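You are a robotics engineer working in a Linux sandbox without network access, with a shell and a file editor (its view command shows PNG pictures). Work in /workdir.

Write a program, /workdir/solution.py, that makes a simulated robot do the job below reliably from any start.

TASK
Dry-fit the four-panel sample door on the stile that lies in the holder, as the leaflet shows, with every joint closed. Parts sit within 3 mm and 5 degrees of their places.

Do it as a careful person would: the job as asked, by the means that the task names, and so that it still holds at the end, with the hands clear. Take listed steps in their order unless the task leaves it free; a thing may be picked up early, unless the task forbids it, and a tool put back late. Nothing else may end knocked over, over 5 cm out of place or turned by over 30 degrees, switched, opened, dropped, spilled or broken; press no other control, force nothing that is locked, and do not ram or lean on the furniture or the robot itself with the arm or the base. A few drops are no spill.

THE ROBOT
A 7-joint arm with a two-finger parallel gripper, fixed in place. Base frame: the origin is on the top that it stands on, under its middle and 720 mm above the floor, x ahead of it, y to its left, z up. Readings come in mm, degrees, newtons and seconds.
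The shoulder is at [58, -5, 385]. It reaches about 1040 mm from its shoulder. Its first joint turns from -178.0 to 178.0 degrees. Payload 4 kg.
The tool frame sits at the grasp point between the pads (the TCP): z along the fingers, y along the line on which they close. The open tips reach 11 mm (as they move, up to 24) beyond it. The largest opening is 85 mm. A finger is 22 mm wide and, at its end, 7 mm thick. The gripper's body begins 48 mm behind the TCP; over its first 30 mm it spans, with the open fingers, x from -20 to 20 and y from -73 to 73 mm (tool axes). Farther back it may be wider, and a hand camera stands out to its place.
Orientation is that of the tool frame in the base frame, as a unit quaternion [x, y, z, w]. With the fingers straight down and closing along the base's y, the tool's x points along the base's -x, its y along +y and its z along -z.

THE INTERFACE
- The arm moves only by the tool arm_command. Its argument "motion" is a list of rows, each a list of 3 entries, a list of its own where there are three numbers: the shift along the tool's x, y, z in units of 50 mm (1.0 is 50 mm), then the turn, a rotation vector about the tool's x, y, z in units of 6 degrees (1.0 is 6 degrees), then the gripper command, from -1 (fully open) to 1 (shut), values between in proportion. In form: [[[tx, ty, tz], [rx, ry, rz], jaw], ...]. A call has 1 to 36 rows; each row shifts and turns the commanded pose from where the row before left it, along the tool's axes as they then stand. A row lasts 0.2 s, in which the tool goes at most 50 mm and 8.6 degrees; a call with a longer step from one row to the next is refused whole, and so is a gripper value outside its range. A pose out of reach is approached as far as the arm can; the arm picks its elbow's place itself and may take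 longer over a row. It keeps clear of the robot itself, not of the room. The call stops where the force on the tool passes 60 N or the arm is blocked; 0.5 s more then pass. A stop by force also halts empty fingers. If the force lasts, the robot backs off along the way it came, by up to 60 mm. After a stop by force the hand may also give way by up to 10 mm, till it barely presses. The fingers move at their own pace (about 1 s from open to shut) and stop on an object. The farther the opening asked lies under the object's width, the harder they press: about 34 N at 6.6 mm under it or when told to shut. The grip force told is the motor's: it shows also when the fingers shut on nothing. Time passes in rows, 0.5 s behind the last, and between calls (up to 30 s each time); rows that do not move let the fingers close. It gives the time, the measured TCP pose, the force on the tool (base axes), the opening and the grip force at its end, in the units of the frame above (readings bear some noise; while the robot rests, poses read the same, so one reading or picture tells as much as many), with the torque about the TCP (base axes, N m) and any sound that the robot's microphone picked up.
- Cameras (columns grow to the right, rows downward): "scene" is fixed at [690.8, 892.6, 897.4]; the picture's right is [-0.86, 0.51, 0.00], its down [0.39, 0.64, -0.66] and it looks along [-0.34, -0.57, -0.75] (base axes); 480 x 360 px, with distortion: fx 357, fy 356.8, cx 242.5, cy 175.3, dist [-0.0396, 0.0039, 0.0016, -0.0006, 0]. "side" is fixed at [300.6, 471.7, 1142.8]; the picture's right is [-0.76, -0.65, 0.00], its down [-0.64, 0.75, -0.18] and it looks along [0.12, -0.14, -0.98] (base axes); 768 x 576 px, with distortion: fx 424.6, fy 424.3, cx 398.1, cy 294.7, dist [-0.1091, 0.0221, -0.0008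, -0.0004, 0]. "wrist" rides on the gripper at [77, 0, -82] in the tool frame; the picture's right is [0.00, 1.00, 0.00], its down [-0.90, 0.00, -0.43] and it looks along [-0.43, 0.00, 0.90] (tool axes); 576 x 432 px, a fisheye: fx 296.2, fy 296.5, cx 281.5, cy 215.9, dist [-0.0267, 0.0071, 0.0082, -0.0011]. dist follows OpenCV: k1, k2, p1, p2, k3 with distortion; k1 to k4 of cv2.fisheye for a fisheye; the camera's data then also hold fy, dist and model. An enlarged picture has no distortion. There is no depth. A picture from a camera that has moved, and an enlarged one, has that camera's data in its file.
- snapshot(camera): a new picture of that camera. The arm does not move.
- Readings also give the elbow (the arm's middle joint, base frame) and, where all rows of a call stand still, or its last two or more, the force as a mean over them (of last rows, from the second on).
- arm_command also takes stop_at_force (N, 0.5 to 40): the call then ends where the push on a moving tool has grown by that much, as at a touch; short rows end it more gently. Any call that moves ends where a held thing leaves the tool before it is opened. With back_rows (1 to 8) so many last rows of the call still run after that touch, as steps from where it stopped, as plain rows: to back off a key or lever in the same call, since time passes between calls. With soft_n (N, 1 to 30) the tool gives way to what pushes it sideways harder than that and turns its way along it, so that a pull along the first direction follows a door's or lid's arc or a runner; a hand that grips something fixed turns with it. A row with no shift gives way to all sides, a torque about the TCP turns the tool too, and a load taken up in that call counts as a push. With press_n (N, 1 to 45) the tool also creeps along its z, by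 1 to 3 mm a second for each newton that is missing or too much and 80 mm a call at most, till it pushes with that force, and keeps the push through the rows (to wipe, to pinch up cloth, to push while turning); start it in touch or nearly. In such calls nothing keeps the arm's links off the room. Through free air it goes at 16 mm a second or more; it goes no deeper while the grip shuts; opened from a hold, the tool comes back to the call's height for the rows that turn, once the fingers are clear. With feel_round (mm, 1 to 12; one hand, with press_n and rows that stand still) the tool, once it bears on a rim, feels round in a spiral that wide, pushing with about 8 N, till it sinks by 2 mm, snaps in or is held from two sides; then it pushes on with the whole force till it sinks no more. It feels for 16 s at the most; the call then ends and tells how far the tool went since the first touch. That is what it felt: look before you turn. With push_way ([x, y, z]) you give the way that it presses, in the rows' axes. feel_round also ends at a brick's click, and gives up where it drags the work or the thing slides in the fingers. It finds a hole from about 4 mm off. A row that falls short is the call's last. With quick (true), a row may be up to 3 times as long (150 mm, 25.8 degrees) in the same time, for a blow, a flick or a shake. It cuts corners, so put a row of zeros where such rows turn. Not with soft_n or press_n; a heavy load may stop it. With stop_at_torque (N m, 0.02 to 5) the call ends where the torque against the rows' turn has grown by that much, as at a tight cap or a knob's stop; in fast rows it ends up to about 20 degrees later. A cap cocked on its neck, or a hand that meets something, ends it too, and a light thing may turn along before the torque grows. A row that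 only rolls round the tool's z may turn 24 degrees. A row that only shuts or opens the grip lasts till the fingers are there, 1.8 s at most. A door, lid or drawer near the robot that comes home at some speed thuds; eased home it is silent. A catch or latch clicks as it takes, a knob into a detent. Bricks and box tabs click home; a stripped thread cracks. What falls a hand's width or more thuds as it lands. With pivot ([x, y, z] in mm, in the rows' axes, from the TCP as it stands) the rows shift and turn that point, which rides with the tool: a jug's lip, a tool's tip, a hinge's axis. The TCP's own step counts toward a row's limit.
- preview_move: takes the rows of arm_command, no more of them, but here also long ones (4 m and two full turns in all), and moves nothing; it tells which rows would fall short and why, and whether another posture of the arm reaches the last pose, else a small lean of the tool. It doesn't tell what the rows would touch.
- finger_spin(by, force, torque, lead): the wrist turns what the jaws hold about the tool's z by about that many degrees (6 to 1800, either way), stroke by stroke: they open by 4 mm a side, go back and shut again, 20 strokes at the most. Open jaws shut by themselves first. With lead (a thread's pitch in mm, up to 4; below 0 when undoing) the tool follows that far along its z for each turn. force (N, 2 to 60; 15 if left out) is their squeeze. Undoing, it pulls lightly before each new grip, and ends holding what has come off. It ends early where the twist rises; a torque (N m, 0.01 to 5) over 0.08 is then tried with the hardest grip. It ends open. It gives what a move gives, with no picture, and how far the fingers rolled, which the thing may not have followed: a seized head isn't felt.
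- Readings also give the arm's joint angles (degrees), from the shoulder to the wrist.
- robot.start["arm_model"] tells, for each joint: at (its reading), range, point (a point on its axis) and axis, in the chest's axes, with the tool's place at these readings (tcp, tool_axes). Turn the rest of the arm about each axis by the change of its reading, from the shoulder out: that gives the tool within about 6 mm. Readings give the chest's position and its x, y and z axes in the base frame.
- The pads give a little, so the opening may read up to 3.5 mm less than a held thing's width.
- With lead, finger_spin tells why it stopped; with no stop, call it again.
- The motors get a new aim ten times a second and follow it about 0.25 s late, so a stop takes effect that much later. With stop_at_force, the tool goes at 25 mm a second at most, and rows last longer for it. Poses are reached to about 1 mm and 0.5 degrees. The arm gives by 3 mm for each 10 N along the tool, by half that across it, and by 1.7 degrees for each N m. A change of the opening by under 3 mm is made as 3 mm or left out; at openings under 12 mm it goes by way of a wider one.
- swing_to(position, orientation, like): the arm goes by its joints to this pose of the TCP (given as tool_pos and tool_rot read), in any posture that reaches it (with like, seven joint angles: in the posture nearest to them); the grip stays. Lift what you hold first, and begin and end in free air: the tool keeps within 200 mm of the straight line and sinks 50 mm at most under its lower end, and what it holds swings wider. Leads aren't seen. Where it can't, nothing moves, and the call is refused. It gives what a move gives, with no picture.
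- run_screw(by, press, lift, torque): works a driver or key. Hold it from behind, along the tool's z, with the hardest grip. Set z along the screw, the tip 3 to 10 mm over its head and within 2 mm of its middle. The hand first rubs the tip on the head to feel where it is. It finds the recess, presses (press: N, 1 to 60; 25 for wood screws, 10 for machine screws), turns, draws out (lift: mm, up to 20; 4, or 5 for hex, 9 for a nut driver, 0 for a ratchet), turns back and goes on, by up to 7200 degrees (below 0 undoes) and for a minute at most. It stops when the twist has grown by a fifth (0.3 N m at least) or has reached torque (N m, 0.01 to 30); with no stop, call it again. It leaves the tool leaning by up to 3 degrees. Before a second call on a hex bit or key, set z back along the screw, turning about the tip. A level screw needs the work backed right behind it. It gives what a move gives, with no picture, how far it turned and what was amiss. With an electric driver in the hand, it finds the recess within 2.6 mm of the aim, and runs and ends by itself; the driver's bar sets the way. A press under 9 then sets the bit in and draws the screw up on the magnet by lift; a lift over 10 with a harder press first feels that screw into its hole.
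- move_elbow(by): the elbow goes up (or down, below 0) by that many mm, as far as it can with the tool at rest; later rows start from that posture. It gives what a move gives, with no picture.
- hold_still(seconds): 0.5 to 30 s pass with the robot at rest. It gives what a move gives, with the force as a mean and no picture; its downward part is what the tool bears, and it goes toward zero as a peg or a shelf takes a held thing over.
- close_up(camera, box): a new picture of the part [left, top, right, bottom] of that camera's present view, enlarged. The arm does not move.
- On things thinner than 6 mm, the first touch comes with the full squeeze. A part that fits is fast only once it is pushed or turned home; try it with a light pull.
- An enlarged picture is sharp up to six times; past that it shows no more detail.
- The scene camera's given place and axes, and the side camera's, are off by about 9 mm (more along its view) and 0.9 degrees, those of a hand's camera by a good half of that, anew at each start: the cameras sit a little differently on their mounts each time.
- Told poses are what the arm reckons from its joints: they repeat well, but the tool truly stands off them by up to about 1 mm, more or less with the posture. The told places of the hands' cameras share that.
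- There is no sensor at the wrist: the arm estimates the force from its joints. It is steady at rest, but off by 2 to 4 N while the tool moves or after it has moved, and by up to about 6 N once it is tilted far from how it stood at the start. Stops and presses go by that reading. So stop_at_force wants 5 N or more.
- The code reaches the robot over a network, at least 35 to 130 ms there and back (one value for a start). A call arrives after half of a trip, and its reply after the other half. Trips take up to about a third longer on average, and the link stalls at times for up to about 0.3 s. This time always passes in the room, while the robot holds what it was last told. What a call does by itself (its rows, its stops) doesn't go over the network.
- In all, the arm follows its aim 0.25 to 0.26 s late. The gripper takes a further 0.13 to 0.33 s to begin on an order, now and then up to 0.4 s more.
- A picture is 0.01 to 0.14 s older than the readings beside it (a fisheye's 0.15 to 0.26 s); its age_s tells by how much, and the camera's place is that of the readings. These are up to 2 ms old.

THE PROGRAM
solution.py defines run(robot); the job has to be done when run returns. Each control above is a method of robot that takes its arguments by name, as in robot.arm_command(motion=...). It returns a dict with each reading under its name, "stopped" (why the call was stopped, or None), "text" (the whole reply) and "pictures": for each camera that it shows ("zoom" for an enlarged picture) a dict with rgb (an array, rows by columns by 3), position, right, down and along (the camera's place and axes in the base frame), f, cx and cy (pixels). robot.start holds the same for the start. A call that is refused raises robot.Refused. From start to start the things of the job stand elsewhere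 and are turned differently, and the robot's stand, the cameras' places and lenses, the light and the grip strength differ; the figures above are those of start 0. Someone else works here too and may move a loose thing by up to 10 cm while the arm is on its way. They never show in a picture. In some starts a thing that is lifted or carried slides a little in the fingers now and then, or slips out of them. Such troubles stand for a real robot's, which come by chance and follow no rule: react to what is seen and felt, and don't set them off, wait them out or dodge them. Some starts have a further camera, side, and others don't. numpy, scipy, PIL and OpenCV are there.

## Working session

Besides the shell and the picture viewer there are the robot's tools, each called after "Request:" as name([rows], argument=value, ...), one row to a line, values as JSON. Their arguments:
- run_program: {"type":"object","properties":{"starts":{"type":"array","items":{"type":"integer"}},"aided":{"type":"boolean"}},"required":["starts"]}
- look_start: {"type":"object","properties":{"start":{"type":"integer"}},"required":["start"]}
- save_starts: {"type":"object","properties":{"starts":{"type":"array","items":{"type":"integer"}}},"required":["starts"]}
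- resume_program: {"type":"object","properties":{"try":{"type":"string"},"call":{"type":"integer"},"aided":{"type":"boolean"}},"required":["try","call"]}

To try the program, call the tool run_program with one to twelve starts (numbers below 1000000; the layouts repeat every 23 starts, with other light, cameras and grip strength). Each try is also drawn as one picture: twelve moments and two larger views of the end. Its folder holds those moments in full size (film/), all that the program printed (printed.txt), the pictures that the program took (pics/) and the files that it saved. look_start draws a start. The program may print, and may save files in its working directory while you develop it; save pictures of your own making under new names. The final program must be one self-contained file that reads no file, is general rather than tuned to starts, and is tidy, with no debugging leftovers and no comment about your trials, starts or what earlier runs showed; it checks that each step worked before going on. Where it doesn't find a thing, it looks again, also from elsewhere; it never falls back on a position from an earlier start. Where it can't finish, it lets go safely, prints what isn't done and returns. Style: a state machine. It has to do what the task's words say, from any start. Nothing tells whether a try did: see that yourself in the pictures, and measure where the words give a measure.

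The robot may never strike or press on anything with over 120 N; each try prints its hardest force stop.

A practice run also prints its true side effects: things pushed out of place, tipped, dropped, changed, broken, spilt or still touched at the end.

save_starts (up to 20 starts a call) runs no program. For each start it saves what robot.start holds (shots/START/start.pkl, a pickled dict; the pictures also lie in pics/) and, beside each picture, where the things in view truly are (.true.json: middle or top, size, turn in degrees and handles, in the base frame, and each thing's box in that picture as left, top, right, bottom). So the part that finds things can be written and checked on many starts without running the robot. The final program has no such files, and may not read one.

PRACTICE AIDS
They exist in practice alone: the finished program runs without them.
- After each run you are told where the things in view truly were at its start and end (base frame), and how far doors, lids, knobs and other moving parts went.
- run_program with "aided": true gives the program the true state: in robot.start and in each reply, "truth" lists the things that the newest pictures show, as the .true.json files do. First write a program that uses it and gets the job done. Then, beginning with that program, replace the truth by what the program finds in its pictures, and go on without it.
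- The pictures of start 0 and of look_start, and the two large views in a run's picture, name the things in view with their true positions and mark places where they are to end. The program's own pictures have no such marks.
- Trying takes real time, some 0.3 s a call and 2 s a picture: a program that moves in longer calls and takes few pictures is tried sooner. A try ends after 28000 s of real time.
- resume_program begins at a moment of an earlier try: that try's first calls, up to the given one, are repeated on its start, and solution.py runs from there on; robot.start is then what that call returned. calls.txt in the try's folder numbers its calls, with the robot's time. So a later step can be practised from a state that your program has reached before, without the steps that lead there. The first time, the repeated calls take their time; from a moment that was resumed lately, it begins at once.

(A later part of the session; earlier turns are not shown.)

```bash
cd /workdir; cat src/d_arm.py src/e_bench.py
```

```text
# ----------------------------------------------------------------------------
# The arm: reach, moves and pictures
# ----------------------------------------------------------------------------

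class Trouble(Exception):
    """A step did not work out."""


class Arm:
    """The robot, with the pose that it was last told (aim) and the pose that it reads (pose)."""

    FULL_OPENING = 85.0

    def __init__(self, robot):
        self.robot = robot
        model = robot.start["arm_model"]
        shoulder, elbow, wrist = (np.array(model["point"][i]) for i in (1, 3, 5))
        self.shoulder = np.array([*model["point"][0][:2], shoulder[2]]) + robot.start["chest position"]
        self.links = norm(np.array([elbow - shoulder, wrist - elbow, model["tcp"] - wrist]))
        self.limits = np.array(model["range"])
        self.jaw = -1.0
        self.read(robot.start)
        self.aim = self.pose
        self.lenses = {name: View(robot.start["pictures"][name]) for name in ("wrist", "scene")}
        self.camera = inverse(self.pose) @ self.lenses["wrist"].told
        self.mounts = {"wrist": np.eye(4)}      # how each calibrated camera sits, from its told pose
        self.anchors = {}                       # shifts that make a camera agree with the place at hand

    def read(self, reply):
        self.reply = reply
        self.pose = pose_of(reply["tool_pos"], np.degrees(Rotation.from_quat(reply["tool_rot"]).as_rotvec()))
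        self.force = np.array(reply.get("mean force", reply["wrist_force"]), float)
        self.opening = reply["gripper_width"]
        self.stopped = reply.get("stopped")

    # -- reach

    def wrist(self, tool):
        return tool[:3, 3] - self.links[2] * tool[:3, 2]

    def posture(self, tool):
        """Joint angles for a tool pose with the elbow up, and the room left to the joint limits."""
        upper, fore, _ = self.links
        x, y, z = self.wrist(tool) - self.shoulder
        cosine = (x * x + y * y + z * z - upper ** 2 - fore ** 2) / (2 * upper * fore)
        elbow = np.arccos(np.clip(cosine, -1, 1))
        base = np.arctan2(y, x)
        lift = np.arctan2(np.hypot(x, y), z) - np.arctan2(fore * np.sin(elbow), upper + fore * np.cos(elbow))
        base, lift, elbow = np.degrees([base, lift, elbow])
        rest = (spin(y=-lift - elbow) @ spin(z=-base) @ tool @ spin(z=180))[:3, :3]
        roll, pitch, turn = np.degrees([np.arctan2(rest[1, 2], rest[0, 2]), np.arccos(np.clip(rest[2, 2], -1, 1)),
                                        np.arctan2(rest[2, 1], -rest[2, 0])])
        ease = max(min(110 - abs(roll), pitch - 12), 5)     # a wrist that is straight or bent back is a last choice
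        if abs(roll) > 110:
            roll, pitch, turn = wrap(roll + 180), -pitch, wrap(turn + 180)
        joints = np.array([base, lift, 0, elbow, -roll, pitch, -turn])
        room = np.minimum(joints - self.limits[:, 0], self.limits[:, 1] - joints)
        return joints, min(*room[[1, 5, 6]], 110 + base, 98 - base, lift + 8, elbow - 22, 2.5 * room[3], ease,
                           self.limits[6, 1] - abs(turn + roll) * (pitch < 25))

    def room(self, *tools):
        return min(self.posture(tool)[1] for tool in tools)

    def forearm(self, tool):
        """Points along the forearm, from the wrist on."""
        base, lift, _, elbow = self.posture(tool)[0][:4]
        return self.wrist(tool) - np.outer((0, 70, 140, 210), (spin(z=base) @ spin(y=lift + elbow))[:3, 2])

    def bearing(self, point):
        return float(np.degrees(np.arctan2(*(np.asarray(point)[:2] - self.shoulder[:2])[::-1])))

    def way_to(self, goal, step, turn):
        """Poses from here to the goal, in which the hand keeps off the base and the wrist never winds up."""
        def describe(tool, roll):
            swing = np.cross((0, 0, -1), tool[:3, 2])
            swing *= tilt_of(tool) / max(norm(swing), 1e-9)
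            wound = self.bearing(self.wrist(tool)) + roll
            return np.r_[tool[:3, 3], swing[:2], wound + wrap(yaw_of(spin(*-swing) @ tool) - wound)]

        def offsets(tool):
            return np.array([tool[:2, 3], self.wrist(tool)[:2]]) - self.shoulder[:2]

        start = describe(self.aim, self.reply["joint angles"][6])
        end = describe(goal, self.posture(goal)[0][6])
        nearest = np.min([norm(offsets(self.aim)), norm(offsets(goal)), (200, 260)], 0)
        most_back = min(self.posture(self.aim)[0][1], self.posture(goal)[0][1], 0) - 2
        count = int(np.ceil(max(norm((end - start)[:3]) / step, norm((end - start)[3:]) / turn, 1)))
        poses = []
        for x, y, z, *swing, yaw in np.linspace(start, end, count + 1)[1:]:
            tool = shift(x, y, z) @ spin(*swing) @ hand_down(yaw)
            points = offsets(tool)
            outward = points[0] / norm(points[0])
            short = np.maximum(nearest ** 2 - norm(points) ** 2, 0)
            push = (np.sqrt((points @ outward) ** 2 + short) - np.abs(points @ outward)).max()
            while self.posture(shift(*(push * outward)) @ tool)[0][1] < most_back:
                push += 10
            poses.append(shift(*(push * outward)) @ tool)
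        return poses

    def looking_at(self, point, yaw, lean, distance, ahead=0.0):
        """The tool pose that has the point this far from the camera, so many degrees above its axis."""
        tool = hand_down(yaw, lean)
        sight = apply(tool @ self.camera @ spin(x=ahead), (0, 0, distance))
        return shift(*(point - sight)) @ tool

    # -- moves

    def follow(self, poses, step=30.0, turn=6.0, rest=1, **options):
        """Go through the poses in straight rows; False if a call was stopped on the way."""
        rows, last = [], self.aim
        for goal in poses:
            start, twist = last, between(last, goal)
            count = int(np.ceil(max(norm(twist[:3]) / step, norm(twist[3:]) / turn, 1e-6)))
            for k in range(1, count + 1):
                pose = start @ from_twist(twist * k / count)
                rows.append((between(last, pose), pose))
                last = pose
        rows += [(np.zeros(6), last)] * rest
        for first in range(0, len(rows), 36):
            batch = rows[first:first + 36]
            motion = [[(t[:3] / 50).tolist(), (t[3:] / 6).tolist(), self.jaw] for t, _ in batch]
            self.read(self.robot.arm_command(motion=motion, **options))
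            self.aim = batch[-1][1]
            error = between(self.aim, self.pose)
            if self.stopped or norm(error[:3]) > 15 or norm(error[3:]) > 5:
                self.aim = self.pose
                return False
        return True

    def move(self, *poses, **options):
        """Go through free air; being stopped is trouble."""
        if not self.follow(poses, **options):
            raise Trouble(f"the arm stopped short: {self.stopped}")
        error = between(self.aim, self.pose)
        drift = np.r_[0.3 * error[:3] if norm(error[:3]) < 1.2 else 0.8 * error[:3],
                      error[3:] * (norm(error[3:]) > 0.8)]
        self.aim = self.aim @ from_twist(drift)

    def raise_elbow(self):
        """Bring the elbow back up where it has swung out sideways."""
        lift = self.posture(self.aim)[0][1]
        sunk = self.shoulder[2] + self.links[0] * np.cos(np.radians(lift)) - self.reply["elbow"][2]
        if sunk > 25 and lift > 15:
            self.read(self.robot.move_elbow(by=float(sunk)))
            note("elbow", sunk, self.reply["joint angles"], self.stopped, between(self.aim, self.pose))

    def far_from(self, tool, base_or_hand=60.0):
        """Whether the joints are far from the usual posture at a pose."""
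        joints, room = self.posture(tool)
        slack = (base_or_hand, 60, 60, 120, 120, 120, 2 * base_or_hand)
        return room > 0 and (np.abs(joints - self.reply["joint angles"]) > slack).any()

    def swing(self, tool):
        """Go by the joints to a pose, and to the usual posture there."""
        self.read(self.robot.swing_to(position=tool[:3, 3].tolist(), like=self.posture(tool)[0].tolist(),
                                      orientation=Rotation.from_matrix(tool[:3, :3]).as_quat().tolist()))
        note("swing", self.posture(tool)[0], self.reply["joint angles"], self.stopped, between(tool, self.pose))
        self.aim = self.pose
        if self.stopped:
            raise Trouble(f"the arm stopped short: {self.stopped}")

    def wait(self, seconds):
        self.read(self.robot.hold_still(seconds=seconds))

    def set_jaw(self, opening):
        """The opening that the fingers take during the next move."""
        self.jaw = float(np.clip(1 - 2 * opening / self.FULL_OPENING, -1, 1))

    def grip(self, opening):
        self.set_jaw(opening)
        self.follow([], rest=4)

    # -- pictures

    def snapshot(self, camera="wrist"):
        return self.placed(View(self.robot.snapshot(camera=camera)["pictures"][camera]), camera)

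    def close_up(self, points, margin=10.0, camera="wrist"):
        """An enlarged picture round some points."""
        lens = self.lenses[camera]
        if camera == "wrist":
            lens.told = self.pose @ self.camera
        frame = self.placed(lens, camera).frame(points, margin)
        return self.placed(View(self.robot.close_up(camera=camera, box=frame)["pictures"]["zoom"]), camera)

    def placed(self, view, camera):
        """The view with its camera's true pose, and with the hand in its way."""
        view.pose = self.anchors.get(camera, np.eye(4)) @ view.told @ self.mounts.get(camera, np.eye(4))
        view.hand = self.pose
        view.blockers = [(hand_shape(round(self.opening), with_camera=camera != "wrist"), self.pose, 1.0)]
        return view


# ----------------------------------------------------------------------------
# The parts of the door and where things are on the bench
# ----------------------------------------------------------------------------

HALF_TURNS = [np.eye(4), spin(x=180), spin(z=180), spin(y=180)]
UPRIGHT, ON_END, ON_SIDE = np.eye(4), spin(y=90), spin(x=90)
cost_of = operator.attrgetter("cost")


@dataclasses.dataclass(eq=False)
class Grip:
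    """The tool in a part's frame, and the part's axis and width between the fingers."""
    cost: float
    pose: np.ndarray
    axis: int
    width: float

    def holds(self, opening):
        return self.width - 4.5 < opening < self.width + 2.5

    def opening(self, extra=0.0):
        """An opening that leaves the fingers well clear of the part."""
        return min(self.width + (24 if self.width > 35 else 16) + extra, Arm.FULL_OPENING)


@dataclasses.dataclass(eq=False)
class Place:
    """The seat, a slot or a spot: a level frame under a part, and the part's pose in that frame."""
    cost: float
    kind: str
    site: np.ndarray
    rest: np.ndarray

    @property
    def target(self):
        return self.site @ self.rest


class Part:
    """A piece of the door, with its seat in the frame of the stile in the holder."""

    def __init__(self, step, kind, size, shape, x, z):
        self.step, self.kind, self.size, self.shape = step, kind, size, shape
        self.name = f"{size} {kind} (step {step})"
        self.seat = shift(x, 0, z)
        self.tenoned = kind in ("rail", "stile")
        self.twins = HALF_TURNS[:1 if kind == "stile" else 2 if size in ("wide", "narrow") else 4]
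        self.gates = self.find_gates()
        self.clear = self.gates[0] + (0 if self.tenoned else TENON)     # the height at which it clears the door
        self.pose = None        # in the base frame, while that is known
        self.held = None        # in the tool frame, while it is in the fingers
        self.astray = False     # it no longer stands as it was laid out
        self.fitted = False

    def find_gates(self):
        """The heights over its seat at which it has to find an opening."""
        if self.tenoned:
            return [TENON, TENON - GROOVE_DEPTH]
        shoulder = STILE_HEIGHT / 2 + RAIL - self.seat[2, 3] - self.shape.low[2]
        return [shoulder] + [shoulder - GROOVE_DEPTH] * (self.kind == "muntin")

    def change_places(self, other):
        """Let two pieces of the same shape stand for each other."""
        self.pose, self.astray, other.pose, other.astray = other.pose, other.astray, self.pose, self.astray

    def resting(self, turn):
        """Its pose over a level frame on which it rests, turned so."""
        return raised(turn, -apply(turn, self.shape.corners())[:, 2].min())

    def fitting_grips(self):
        """Ways to hold it while it goes into the door."""
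        if self.kind == "rail":
            return [Grip((lean + 28) / 5, shift(z=RAIL / 2 - 12) @ hand_down(side, lean), 0, RAIL_WIDTH[self.size])
                    for lean in (-28, -18, -8, 4) for side in (-90, 90)] + self.any_grips()
        half, width = self.shape.high[0], 2 * self.shape.high[1]
        tips = self.shape.high[2] - {"panel": 32, "muntin": 21, "stile": 27}[self.kind]
        grips = []
        for lean, x in itertools.product((0, 10, 15, 20, 25, 30, -12), (0, 15, 24, 31, 38, 45)):
            if x <= (0 if self.kind == "stile" else half - 24):
                pose = shift(x, 0, tips) @ hand_down(0, lean) @ shift(z=-finger_reach(width))
                end_hidden = apply(pose, HAND_CAMERA)[0] < half + 8
                cost = abs(lean) / 8 + x / 20 + 3 * end_hidden
                grips += [Grip(cost, turn @ pose, 1, width) for turn in (UPRIGHT, spin(z=180))]
        return grips

    def sides(self):
        """(closing axis, depth axis, frame) for each side to take it from; frames have x along it and z outward."""
        units, long = np.eye(3), int(self.shape.high.argmax())
        ends = (1, -1) if self.kind == "stile" else (1,)
        for axis, side, end in itertools.product({0, 1, 2} - {long}, (1, -1), ends):
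            deep, frame = 3 - long - axis, np.eye(4)
            x, z = end * units[long], side * units[deep]
            frame[:3, :3] = np.column_stack([x, np.cross(z, x), z])
            yield axis, deep, frame

    def any_grips(self):
        """Ways to hold it across either of its narrow sides, from square over it to straight at its end."""
        half, grips = self.shape.high, []
        farthest = min(half.max() - 32, 48)
        for (axis, deep, frame), lean, along in itertools.product(self.sides(), (0, 15, 30, 45, 55, 62, 75, 90),
                                                                  (0, 0.5, 1)):
            over_bench = 2 + 11.5 * np.sin(np.radians(lean)) * (lean < 70) - half[deep]
            deepest = max(half[deep] - 32, over_bench)
            for shallow in (0, 7) if deepest + 13 <= half[deep] and self.kind != "panel" else (0,):
                grips += grips_at(frame @ shift(along * farthest, 0, deepest + shallow), lean, axis, 2 * half[axis],
                                  10 + 2 * abs(along - lean / 62) + shallow / 2)
        return grips

    def slight_grips(self):
        """Ways to get some hold of it among other things: anywhere along it, by a mere edge or by a tenon."""
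        half, grips = self.shape.high, []
        farthest = {"rail": RAIL / 2 - 8, "stile": 80}.get(self.kind, half.max() - 16)
        for axis, deep, frame in self.sides():
            by_rim = self.kind == "panel" and axis == 1
            holds = [(along, half[deep], TONGUE if by_rim else 2 * half[axis], depth)
                     for along in np.linspace(0, farthest, 5) for depth in ((9,) if by_rim else (9, 14, 22))]
            if self.kind == "rail":
                tongue = (half[0] - 9, TONGUE / 2)
                holds += [(RAIL / 2 + 13.5, tongue[deep], 2 * tongue[axis], depth) for depth in (10, 14, 20)]
            for (along, top, width, depth), lean in itertools.product(holds, (0, 20, -20, 40)):
                grips += grips_at(frame @ shift(along, 0, top - depth), lean, axis, width,
                                  28 + along / 20 + abs(lean) / 20 - depth / 3)
        return grips


def grips_at(tips, lean, axis, width, cost):
    """The two grips, with the camera on either side, that have the finger tips at this frame."""
    return [Grip(cost, tips @ spin(y=lean) @ hand_down(camera) @ shift(z=-finger_reach(width)), axis, width)
            for camera in (0, 180)]


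def door_parts():
    """The parts in the order of the leaflet's steps."""
    floor = STILE_HEIGHT / 2 - GROOVE_DEPTH
    core = MUNTIN_HEIGHT - 2 * GROOVE_DEPTH
    parts = [Part(2, "rail", name, RAILS[name], x, (STILE_HEIGHT + RAIL) / 2)
             for name, x in reversed(RAIL_PLACE.items())]
    for step, kind, shapes, z in ((3, "panel", PANELS, floor + PANEL_HEIGHT / 2),
                                  (4, "muntin", MUNTINS, floor + PANEL_HEIGHT + core / 2),
                                  (5, "panel", PANELS, floor + core + 1.5 * PANEL_HEIGHT)):
        parts += [Part(step, kind, bay, shapes[bay], x, z) for bay, x in BAY_PLACE.items()]
    return parts + [Part(6, "stile", "top", TOP_STILE, 0, STILE_HEIGHT + RAIL)]


class Bench:
    """What is known of the things on the bench."""

    ON_BENCH = (4, 4, 1.5, 0.2, 0.2, 2)

    def __init__(self):
        self.parts = door_parts()
        self.door = None
        self.calibrated = False
        self.fixtures = {ROBOT_PLATE: np.eye(4)}
        self.survey = None
        self.level = None       # the cells of the survey where a part could be put down

    def things(self, *without):
        """Shapes and poses of all that is known, without some parts or shapes."""
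        known = list(self.fixtures.items())
        if self.door is not None:
            known += [(STILE, self.door), (HOLDER, at_height(self.door, 0))]
        known += [(p.shape, p.pose) for p in self.parts if p.pose is not None and p not in without]
        return [(shape, pose) for shape, pose in known if shape not in without]

    def near(self, point, *without, within=260):
        return [(shape, pose) for shape, pose in self.things(*without)
                if shape.distance(apply(inverse(pose), [point]))[0] < within]

    def rails(self):
        return [part for part in self.parts if part.kind == "rail"]

    def loose(self):
        return [part for part in self.parts if not part.fitted]

    def laid_out(self, kind):
        return [part for part in self.loose() if part.kind == kind and not part.astray]

    # -- finding things as they are laid out

    def find_door(self, views, middle):
        """Find the stile in the holder, and which way round it lies."""
        for _, holder in Survey(views, middle, 400).candidates(HOLDER_OUTLINE, 3):
            stile = raised(holder, STILE_TOP - STILE_HEIGHT / 2)
            fits = [Fit([view], STILE_IN_HOLDER, stile, (6, 6, 5, 0.5, 0.5, 1)) for view in views]
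            fits = [Fit(fit.views, STILE, fit.pose, (1.5, 1.5, 1.5, 0.3, 0.3, 0.3), [(HOLDER, holder)]) for fit in fits]
            fits = [fit for fit in fits if fit.score > 0.85 and fit.count > 300]
            darker = sum(mortise_contrast(fit.views[0], fit.pose) for fit in fits)
            if abs(darker) > 20:
                x, y, _ = np.mean([fit.pose[:3, 3] for fit in fits], 0)
                self.door = shift(x, y, STILE_TOP - STILE_HEIGHT / 2) @ spin(z=yaw_of(holder) + 180 * (darker < 0))
                return True
        return False

    def find_loose_parts(self, views):
        """Find the parts that stand in their racks or on the bench; those that don't show have no pose."""
        self.survey = survey = Survey(views, self.door[:3, 3], 700)
        survey.claim(HOLDER, at_height(self.door, 0))
        before = {part: part.pose for part in self.loose() if not part.astray}
        for part in before:
            part.pose = None
        self.fixtures[LEAFLET] = find_leaflet(survey)
        for kind, rack, outline, slots, floor in (("rail", BLOCK, BLOCK_OUTLINE, BLOCK_SLOTS, 34 - TENON),
                                                  ("panel", STAND, STAND_OUTLINE, STAND_SLOTS, SLOT_FLOOR)):
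            places = [self.fixtures.pop(rack, None)] + [pose for _, pose in survey.candidates(outline, 3)]
            pose = self.best_place(rack, places, 0.55)
            if pose is not None:
                self.fixtures[rack] = pose
                self.share_out(self.laid_out(kind), [pose @ shift(0, y, floor) for y in slots])
        flat = self.laid_out("stile") + self.laid_out("muntin")[::-1]
        for part in flat:
            outline = STILE_OUTLINE if part.kind == "stile" else MUNTIN_OUTLINE[part.size]
            places = [self.along_door(pose) @ part.resting(UPRIGHT) for _, pose in survey.candidates(outline, 12)
                      if survey.stands_free(part.shape, pose)]
            part.pose = self.best_place(part.shape, [before[part]] + places[:4], 0.75)
        self.level = survey.bare | survey.cover([(p.shape, p.pose) for p in flat if p.pose is not None], margin=4)

    def along_door(self, pose):
        """The pose, turned end for end if its x runs against that of the door."""
        return pose @ spin(z=180 * (pose[:3, 0] @ self.door[:3, 0] < 0))

    def best_place(self, shape, places, least):
        fits = [Fit(self.survey.views, shape, pose, self.ON_BENCH, self.near(pose[:3, 3]))
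                for pose in places if pose is not None]
        best = max(fits, key=lambda fit: fit.score + fit.support[:2].min(), default=None)
        note("place", [(round(f.score, 2), f.support[:2].round(2)) for f in fits])
        if best is None or best.score < least:
            return None
        self.survey.claim(shape, best.pose)
        return best.pose

    def share_out(self, parts, slots):
        """Tell which of the parts stands in which slot of a rack."""
        if not parts:
            return
        fits = {shape: [Fit(self.survey.views, shape, raised(slot, shape.high[2]), (1.5, 1.5, 1, 0.7, 0.7, 0.7),
                            self.near(slot[:3, 3])) for slot in slots] for shape in {part.shape for part in parts}}
        scores = np.array([[(fit.score + fit.support[0]) / 2 for fit in fits[part.shape]] for part in parts])
        note("slots", scores.round(2).tolist())
        for i, j in zip(*linear_sum_assignment(-scores)):
            if scores[i, j] > 0.55:
                parts[i].pose = fits[parts[i].shape][j].pose

    # -- finding a part that lies anyhow

    def guess_fallen(self, part, survey, count, close_ups=(), searched=()):
        """Poses of a part that would account for the wood that shows where none should."""
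        racks = [(shape, pose) for shape, pose in self.things() if shape in (HOLDER, BLOCK, STAND)]
        others = [(shape, pose) for shape, pose in self.things() if shape in (LEAFLET, ROBOT_PLATE)]
        parts = self.things(part, HOLDER, *self.fixtures)
        maps = wood_maps(survey, parts, racks, others + [(ROBOT_POSTS, np.eye(4))])
        hull = Hull(survey, maps, self.things(part) + [(COLUMN, shift(*place[:2])) for place in searched])
        return hull.search(part.shape, count, [Contours(view) for view in close_ups])

    def find_fallen(self, part, views, middle):
        """Find a part in close pictures of a place, trying it with each of its sides up."""
        guesses = views and self.guess_fallen(part, Survey(views + self.survey.views, middle, 450), 3, views)
        if not guesses:
            return
        long = np.eye(3)[part.shape.high.argmax()]
        rolls = {"panel": (0,), "muntin": (0, 90)}.get(part.kind, (0, 90, 180, 270)[:8 // max(len(part.twins), 2)])
        others = self.near(guesses[0][:3, 3], part)
        fits = [Fit(views, part.shape, guess @ spin(*(roll * long)), np.r_[4, 4, 4, 2.5 + 4 * long], others)
                for guess in guesses for roll in rolls]
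        note("fallen", [(round(f.score, 2), f.count) for f in fits])
        best = max(fits, key=lambda fit: (fit.score - 0.5) * fit.count)
        best = Fit(views, part.shape, best.pose, np.r_[2, 2, 2, 1 + long], others)
        if best.score > 0.65 and best.support[:3].min() > 0.4:
            note("found", twist_of(best.pose).round(1), best.score, best.support.round(2), fit=best)
            part.pose, part.astray = self.along_door(best.pose) if part.kind == "stile" else best.pose, True

    # -- where a part can be put

    def seats(self, part):
        rest = part.resting(UPRIGHT)
        site = self.door @ part.seat @ inverse(rest)
        return [Place(0, "seat", site @ spin(z=yaw), rest) for yaw in (0, 180)[:1 + (len(part.twins) == 4)]]

    def parking_places(self, part):
        """Slots and spots in which the part would rest safely."""
        in_slots, on_spots = {"rail": ((), (ON_SIDE, ON_END)),
                              "panel": ((UPRIGHT, ON_END), (ON_SIDE,)),
                              "muntin": ((ON_END,), (UPRIGHT, ON_SIDE)),
                              "stile": ((), (UPRIGHT, ON_END, ON_SIDE))}[part.kind]
        places = [Place(0, "slot", self.fixtures[STAND] @ shift(0, y, SLOT_FLOOR), part.resting(turn))
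                  for turn in in_slots for y in STAND_SLOTS if STAND in self.fixtures]
        places = [place for place in places if clearance(part.shape, place.target, self.things(part, STAND)) > 5]
        for turn in on_spots:
            rest = part.resting(turn)
            places += [Place(cost, "spot", site, rest) for cost, site in self.free_spots(apply(rest, part.shape.high))]
        return [Place(place.cost, place.kind, place.site, part.resting(place.rest @ turn))
                for place in sorted(places, key=cost_of) for turn in HALF_TURNS]

    def free_spots(self, corner):
        """(cost, level frame) of bare spots that hold a rectangle with this corner."""
        survey = self.survey
        taken = survey.cover([(p.shape, p.pose) for p in self.parts if p.pose is not None and p.held is None])
        room = survey.CELL * cv2.distanceTransform((self.level & ~taken).astype(np.uint8), cv2.DIST_L2, 5)
        middles = survey.grid[::4, ::4][room[::4, ::4] > 20]
        outline = np.array(list(itertools.product(*[np.linspace(-1, 1, 9)] * 2, [0]))) * np.abs(corner)
        spots = []
        for yaw in yaw_of(self.door) + np.arange(0, 180, 30):
            cells = np.clip(survey.cells(middles[:, None] + apply(spin(z=yaw), outline)[:, :2]), 0, len(room) - 1)
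            margins = room[cells[..., 1], cells[..., 0]].min(1)
            costs = np.where(margins > 10, np.abs(norm(middles) - 450) / 60 + np.maximum(45 - margins, 0) / 8, np.inf)
            for _ in range(4):
                if costs.min(initial=np.inf) < np.inf:
                    middle = middles[costs.argmin()]
                    spots.append((costs.min(), shift(*middle) @ spin(z=yaw)))
                    costs[norm(middles - middle) < 110] = np.inf
        return spots


def mortise_contrast(view, stile):
    """How much darker the groove is where only this way round would have mortises."""
    x = np.r_[np.linspace(-166, -152, 6), np.linspace(-28, -4, 10)]
    points = [apply(stile, np.column_stack([side * x, 0 * x, 0 * x + 12])) for side in (1, -1)]
    seen = view.sees(points[0], []) & view.sees(points[1], [])
    if not seen.any():
        return 0.0
    mortise, groove = (view.sample(view.project(p[seen]), 0.7).mean() for p in points)
    return float(groove - mortise)


def groove_evidence(fit):
    """Above zero if a rail's groove shows on the side where its fit has it, below zero if on the other."""
    evidence = 0.0
    for view, (sign, pose) in itertools.product(fit.views, ((1, fit.pose), (-1, fit.pose @ spin(z=180)))):
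        probe = Probe(view, fit.shape, pose, fit.others, 4)
        x, y, _ = np.abs(fit.shape.points[probe.index]).T
        in_groove = (y < GROOVE / 2 + 0.1) & (x > fit.shape.high[0] - GROOVE_DEPTH - 0.1)
        evidence += sign * (probe.match(np.zeros(6), 1.0)[1][in_groove] - 0.2).sum()
    note("groove", evidence)
    return evidence
```

```bash
cd /workdir; cat src/f_plan.py src/g_steer.py
```

```text
# ----------------------------------------------------------------------------
# Planning: a grip that takes a part to its seat, or to a place on the way there
# ----------------------------------------------------------------------------

@dataclasses.dataclass
class Plan:
    cost: float
    grip: Grip
    place: Place
    short: float = 0.0          # how far above the place the hand has to let go
    source: np.ndarray = None   # the pose of the part that the grip refers to
    opening: float = 0.0        # of the hand as it comes down
    aside: float = 0.0          # how far off centre it comes down


class Planner:
    """Searches the grips of a part, and the places where it could be put down and taken anew."""

    MOST_TILT = 63.0
    MOST_STOPS = 3

    def __init__(self, arm, bench, part):
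        self.arm, self.bench, self.part = arm, bench, part
        self.things = bench.things(part) + [(ROBOT_POSTS, np.eye(4))]
        self.onward, self.route, self.entry = map(functools.cache, (self.onward, self.route, self.entry))
        self.fitting_grips, self.any_grips, self.slight_grips = (
            sorted(grips, key=cost_of) for grips in (part.fitting_grips(), part.any_grips(), part.slight_grips()))

    def places(self):
        return self.bench.parking_places(self.part)

    def plan(self):
        """The first leg of the way with the fewest stops from where the part is to its seat."""
        part, seat = self.part, self.bench.door @ self.part.seat
        fallen = [(other.shape, other.pose) for other in self.bench.loose()
                  if other is not part and other.pose is not None]
        if any(clearance(part.shape, raised(seat, up), fallen) < 0 for up in np.arange(0, part.clear + 40, 20)):
            return None
        here = Place(0, "here", part.pose, np.eye(4))
        return next(filter(None, (self.route(here, stops) for stops in range(self.MOST_STOPS + 1))), None)

    def parking(self, grip):
        """Where to put the part down from the grip in which it is."""
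        return next(filter(None, (self.onward(grip, stops) for stops in (1, 2))), None)

    def route(self, place, stops):
        """The best way to take the part from a place, if its seat is to come after so many stops."""
        grips = self.any_grips + self.slight_grips * (place.kind == "here") if stops else self.fitting_grips
        best = None
        for grip, twin in itertools.product(grips, range(len(self.part.twins))):
            if best and grip.cost >= (best.grip.cost + 4 if stops else best.cost):
                break
            source = place.target @ self.part.twins[twin]
            if not self.within_reach(source @ grip.pose) or (stops and not self.entry(place, twin, grip)):
                continue
            onward = self.onward(grip, stops)
            if onward and (not best or onward.cost < best.cost) and self.entry(place, twin, grip):
                cost, opening, aside = self.entry(place, twin, grip)
                if not best or onward.cost + cost < best.cost:
                    best = Plan(onward.cost + cost, grip, onward.place, onward.short, source, opening, aside)
        return best

    def entry(self, place, twin, grip):
        """(cost, opening, how far off centre) with which the hand gets round the part, if it does."""
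        source = place.target @ self.part.twins[twin]
        options = [(abs(aside), grip.opening(2 * abs(aside)), aside) for aside in (0, 4, -4, 9, -9)]
        if place.kind == "here":
            options += [(12, min(grip.width + 5 + 2 * abs(aside), Arm.FULL_OPENING), aside) for aside in (0, 3, -3)]
        for cost, opening, aside in options:
            cost += self.hand_cost(source, grip, opening, aside, least_gap=1)
            if cost < np.inf:
                return cost, opening, aside
        return None

    def onward(self, grip, stops):
        """The best place for a part in this grip, if the seat is to come after so many stops."""
        plans = self.stopovers(grip, stops) if stops else self.seatings(grip)
        return min(itertools.islice(plans, 4), key=cost_of, default=None)

    def seatings(self, grip):
        for place in self.bench.seats(self.part):
            if self.arm.room(raised(place.target, self.part.clear + 30) @ grip.pose) < 2:
                continue
            for short in range(0, 40, 3) if self.part.step in (3, 4) else (0,):
                cost = grip.cost + short + self.hand_cost(raised(place.target, short), grip, grip.opening())
                if cost < np.inf:
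                    yield Plan(cost, grip, place, short)
                    break

    def stopovers(self, grip, stops):
        for place in self.places:
            rest = self.within_reach(place.target @ grip.pose) and self.route(place, stops - 1)
            cost = self.hand_cost(place.target, grip, grip.opening()) if rest else np.inf
            if cost < np.inf:
                yield Plan(grip.cost + place.cost + cost + rest.cost, grip, place)

    def within_reach(self, tool):
        return (tilt_of(tool) < self.MOST_TILT and abs(tool[2, 1]) < 0.7
                and self.arm.room(tool, raised(tool, 70), raised(tool, 140)) > 2)

    def hand_cost(self, pose, grip, opening, aside=0.0, least_gap=3.0):
        """How tight it is for the hand at a part with this pose; infinite if it can't get there."""
        tool = pose @ grip.pose @ shift(y=aside)
        if not self.within_reach(tool):
            return np.inf
        opened, shut = hand_shape(round(opening)), hand_shape(round(grip.width))
        if min(apply(tool, np.vstack(hand.solids))[:, 2].min() for hand in (opened, shut)) < 1:
            return np.inf
        limb = np.vstack([self.arm.forearm(tool), apply(tool, np.outer((0, -90, -180, -270), (0, 0, 1)))])
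        distances = [shape.distance(apply(inverse(place), limb)) for shape, place in self.things]
        if min(distance[:4].min() for distance in distances) < 55:
            return np.inf
        things = [thing for thing, distance in zip(self.things, distances) if distance.min() < 130]
        gap = clearance(shut, tool, things, 5.0)
        for stand in (withdrawn(tool, back) for back in (0, 20, 55)):
            gap = clearance(opened, stand, things, gap)
            if gap < least_gap or clearance(opened, stand, [(self.part.shape, pose)], 2.0) < 1:
                return np.inf
        return (1.5 * max(4 - gap, 0) + 0.4 * max(20 - self.arm.room(tool, raised(tool, 70)), 0)
                + (max(tilt_of(tool) - 30, 0) / 12) ** 2)


# ----------------------------------------------------------------------------
# Steering a held part into its place
# ----------------------------------------------------------------------------

class Steering:
    """Takes a held part down over a place, and learns on the way by how much the arm misses."""

    TOUCH = 10.0        # N: ends a move that should meet nothing
    DEPTH = 3.6         # how far a part is eased into an opening

    def __init__(self, arm, part, grip, place, aside):
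        self.arm, self.part, self.grip, self.place, self.aside = arm, part, grip, place, np.array(aside)
        self.half_length = np.abs(place.rest[0, :3]) @ part.shape.high
        self.trim = self.last_trim = np.zeros(6)

    def misfit(self):
        """The twist from the place to the held part, taken at its foot."""
        return between(self.place.site, self.arm.pose @ self.part.held @ inverse(self.place.rest))

    def height(self):
        return self.misfit()[2]

    def higher_end(self):
        misfit = self.misfit()
        return misfit[2] + np.radians(abs(misfit[4])) * self.half_length

    def steer(self, height, gain=(0.5, 0.5, 0.3, 0, 0, 0), **options):
        """Take the part's foot to a height over the place; gives what is missing."""
        goal = np.r_[self.aside, height, 0, 0, 0]
        tool = self.place.site @ from_twist(goal + self.trim) @ self.place.rest @ inverse(self.part.held)
        self.arm.follow([tool], step=6, turn=1.5, rest=2, **options)
        if not self.grip.holds(self.arm.opening):
            raise Trouble("the part slipped out")
        error = goal - self.misfit()
        self.last_trim, self.trim = self.trim, np.clip(self.trim + np.multiply(gain, error), -2, 2)
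        note("      steer", goal[:3].round(1), error.round(2), self.arm.force.round(1))
        return error

    def sink(self, height, **options):
        self.steer(height, (0.3, 0.3, 0, 0, 0, 0), **options)

    def square_up(self, height):
        """Turn the part in free air until it stands as it should."""
        slack = np.array([0.5, 1.5, 1]) * np.r_[1, [min(np.degrees(0.35 / self.half_length), 0.4)] * 2]
        for count in range(14):
            error = self.steer(height, (0.5,) * 6)
            if (np.abs(error[3:]) < slack * (1 + count / 14)).all():
                self.trim[3:] = self.last_trim[3:]
                break

    def ease_in(self, gate):
        """Line the part up just over an opening and ease it in; False if the hand is held up."""
        if self.height() > gate + 14:
            self.steer(gate + 8, stop_at_force=self.TOUCH)
            if self.arm.stopped:
                return False
        height = min(self.height(), gate + 8)
        for count in range(8):
            height = max(height - 2.5, min(height, gate + 2.2) - 0.1)
            error = self.steer(height)
            if height < gate + 2.4 and norm(error[:2]) < 0.3 + 0.04 * count:
                break
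        self.trim[:2] = self.last_trim[:2]
        self.sink(gate - 0.8)
        self.sink(gate - self.DEPTH)
        return not self.arm.stopped and self.height() < gate - self.DEPTH / 2

    def lower(self, short, force):
        """Go down until the part bears with this force, or is that far short of its place."""
        for height in np.r_[np.arange(self.height() - 30, short + 8, -30), short or -3.5]:
            self.sink(height, stop_at_force=force)
            if self.arm.stopped:
                break
        note("seated at", self.misfit().round(2), self.arm.force, self.arm.stopped)
```

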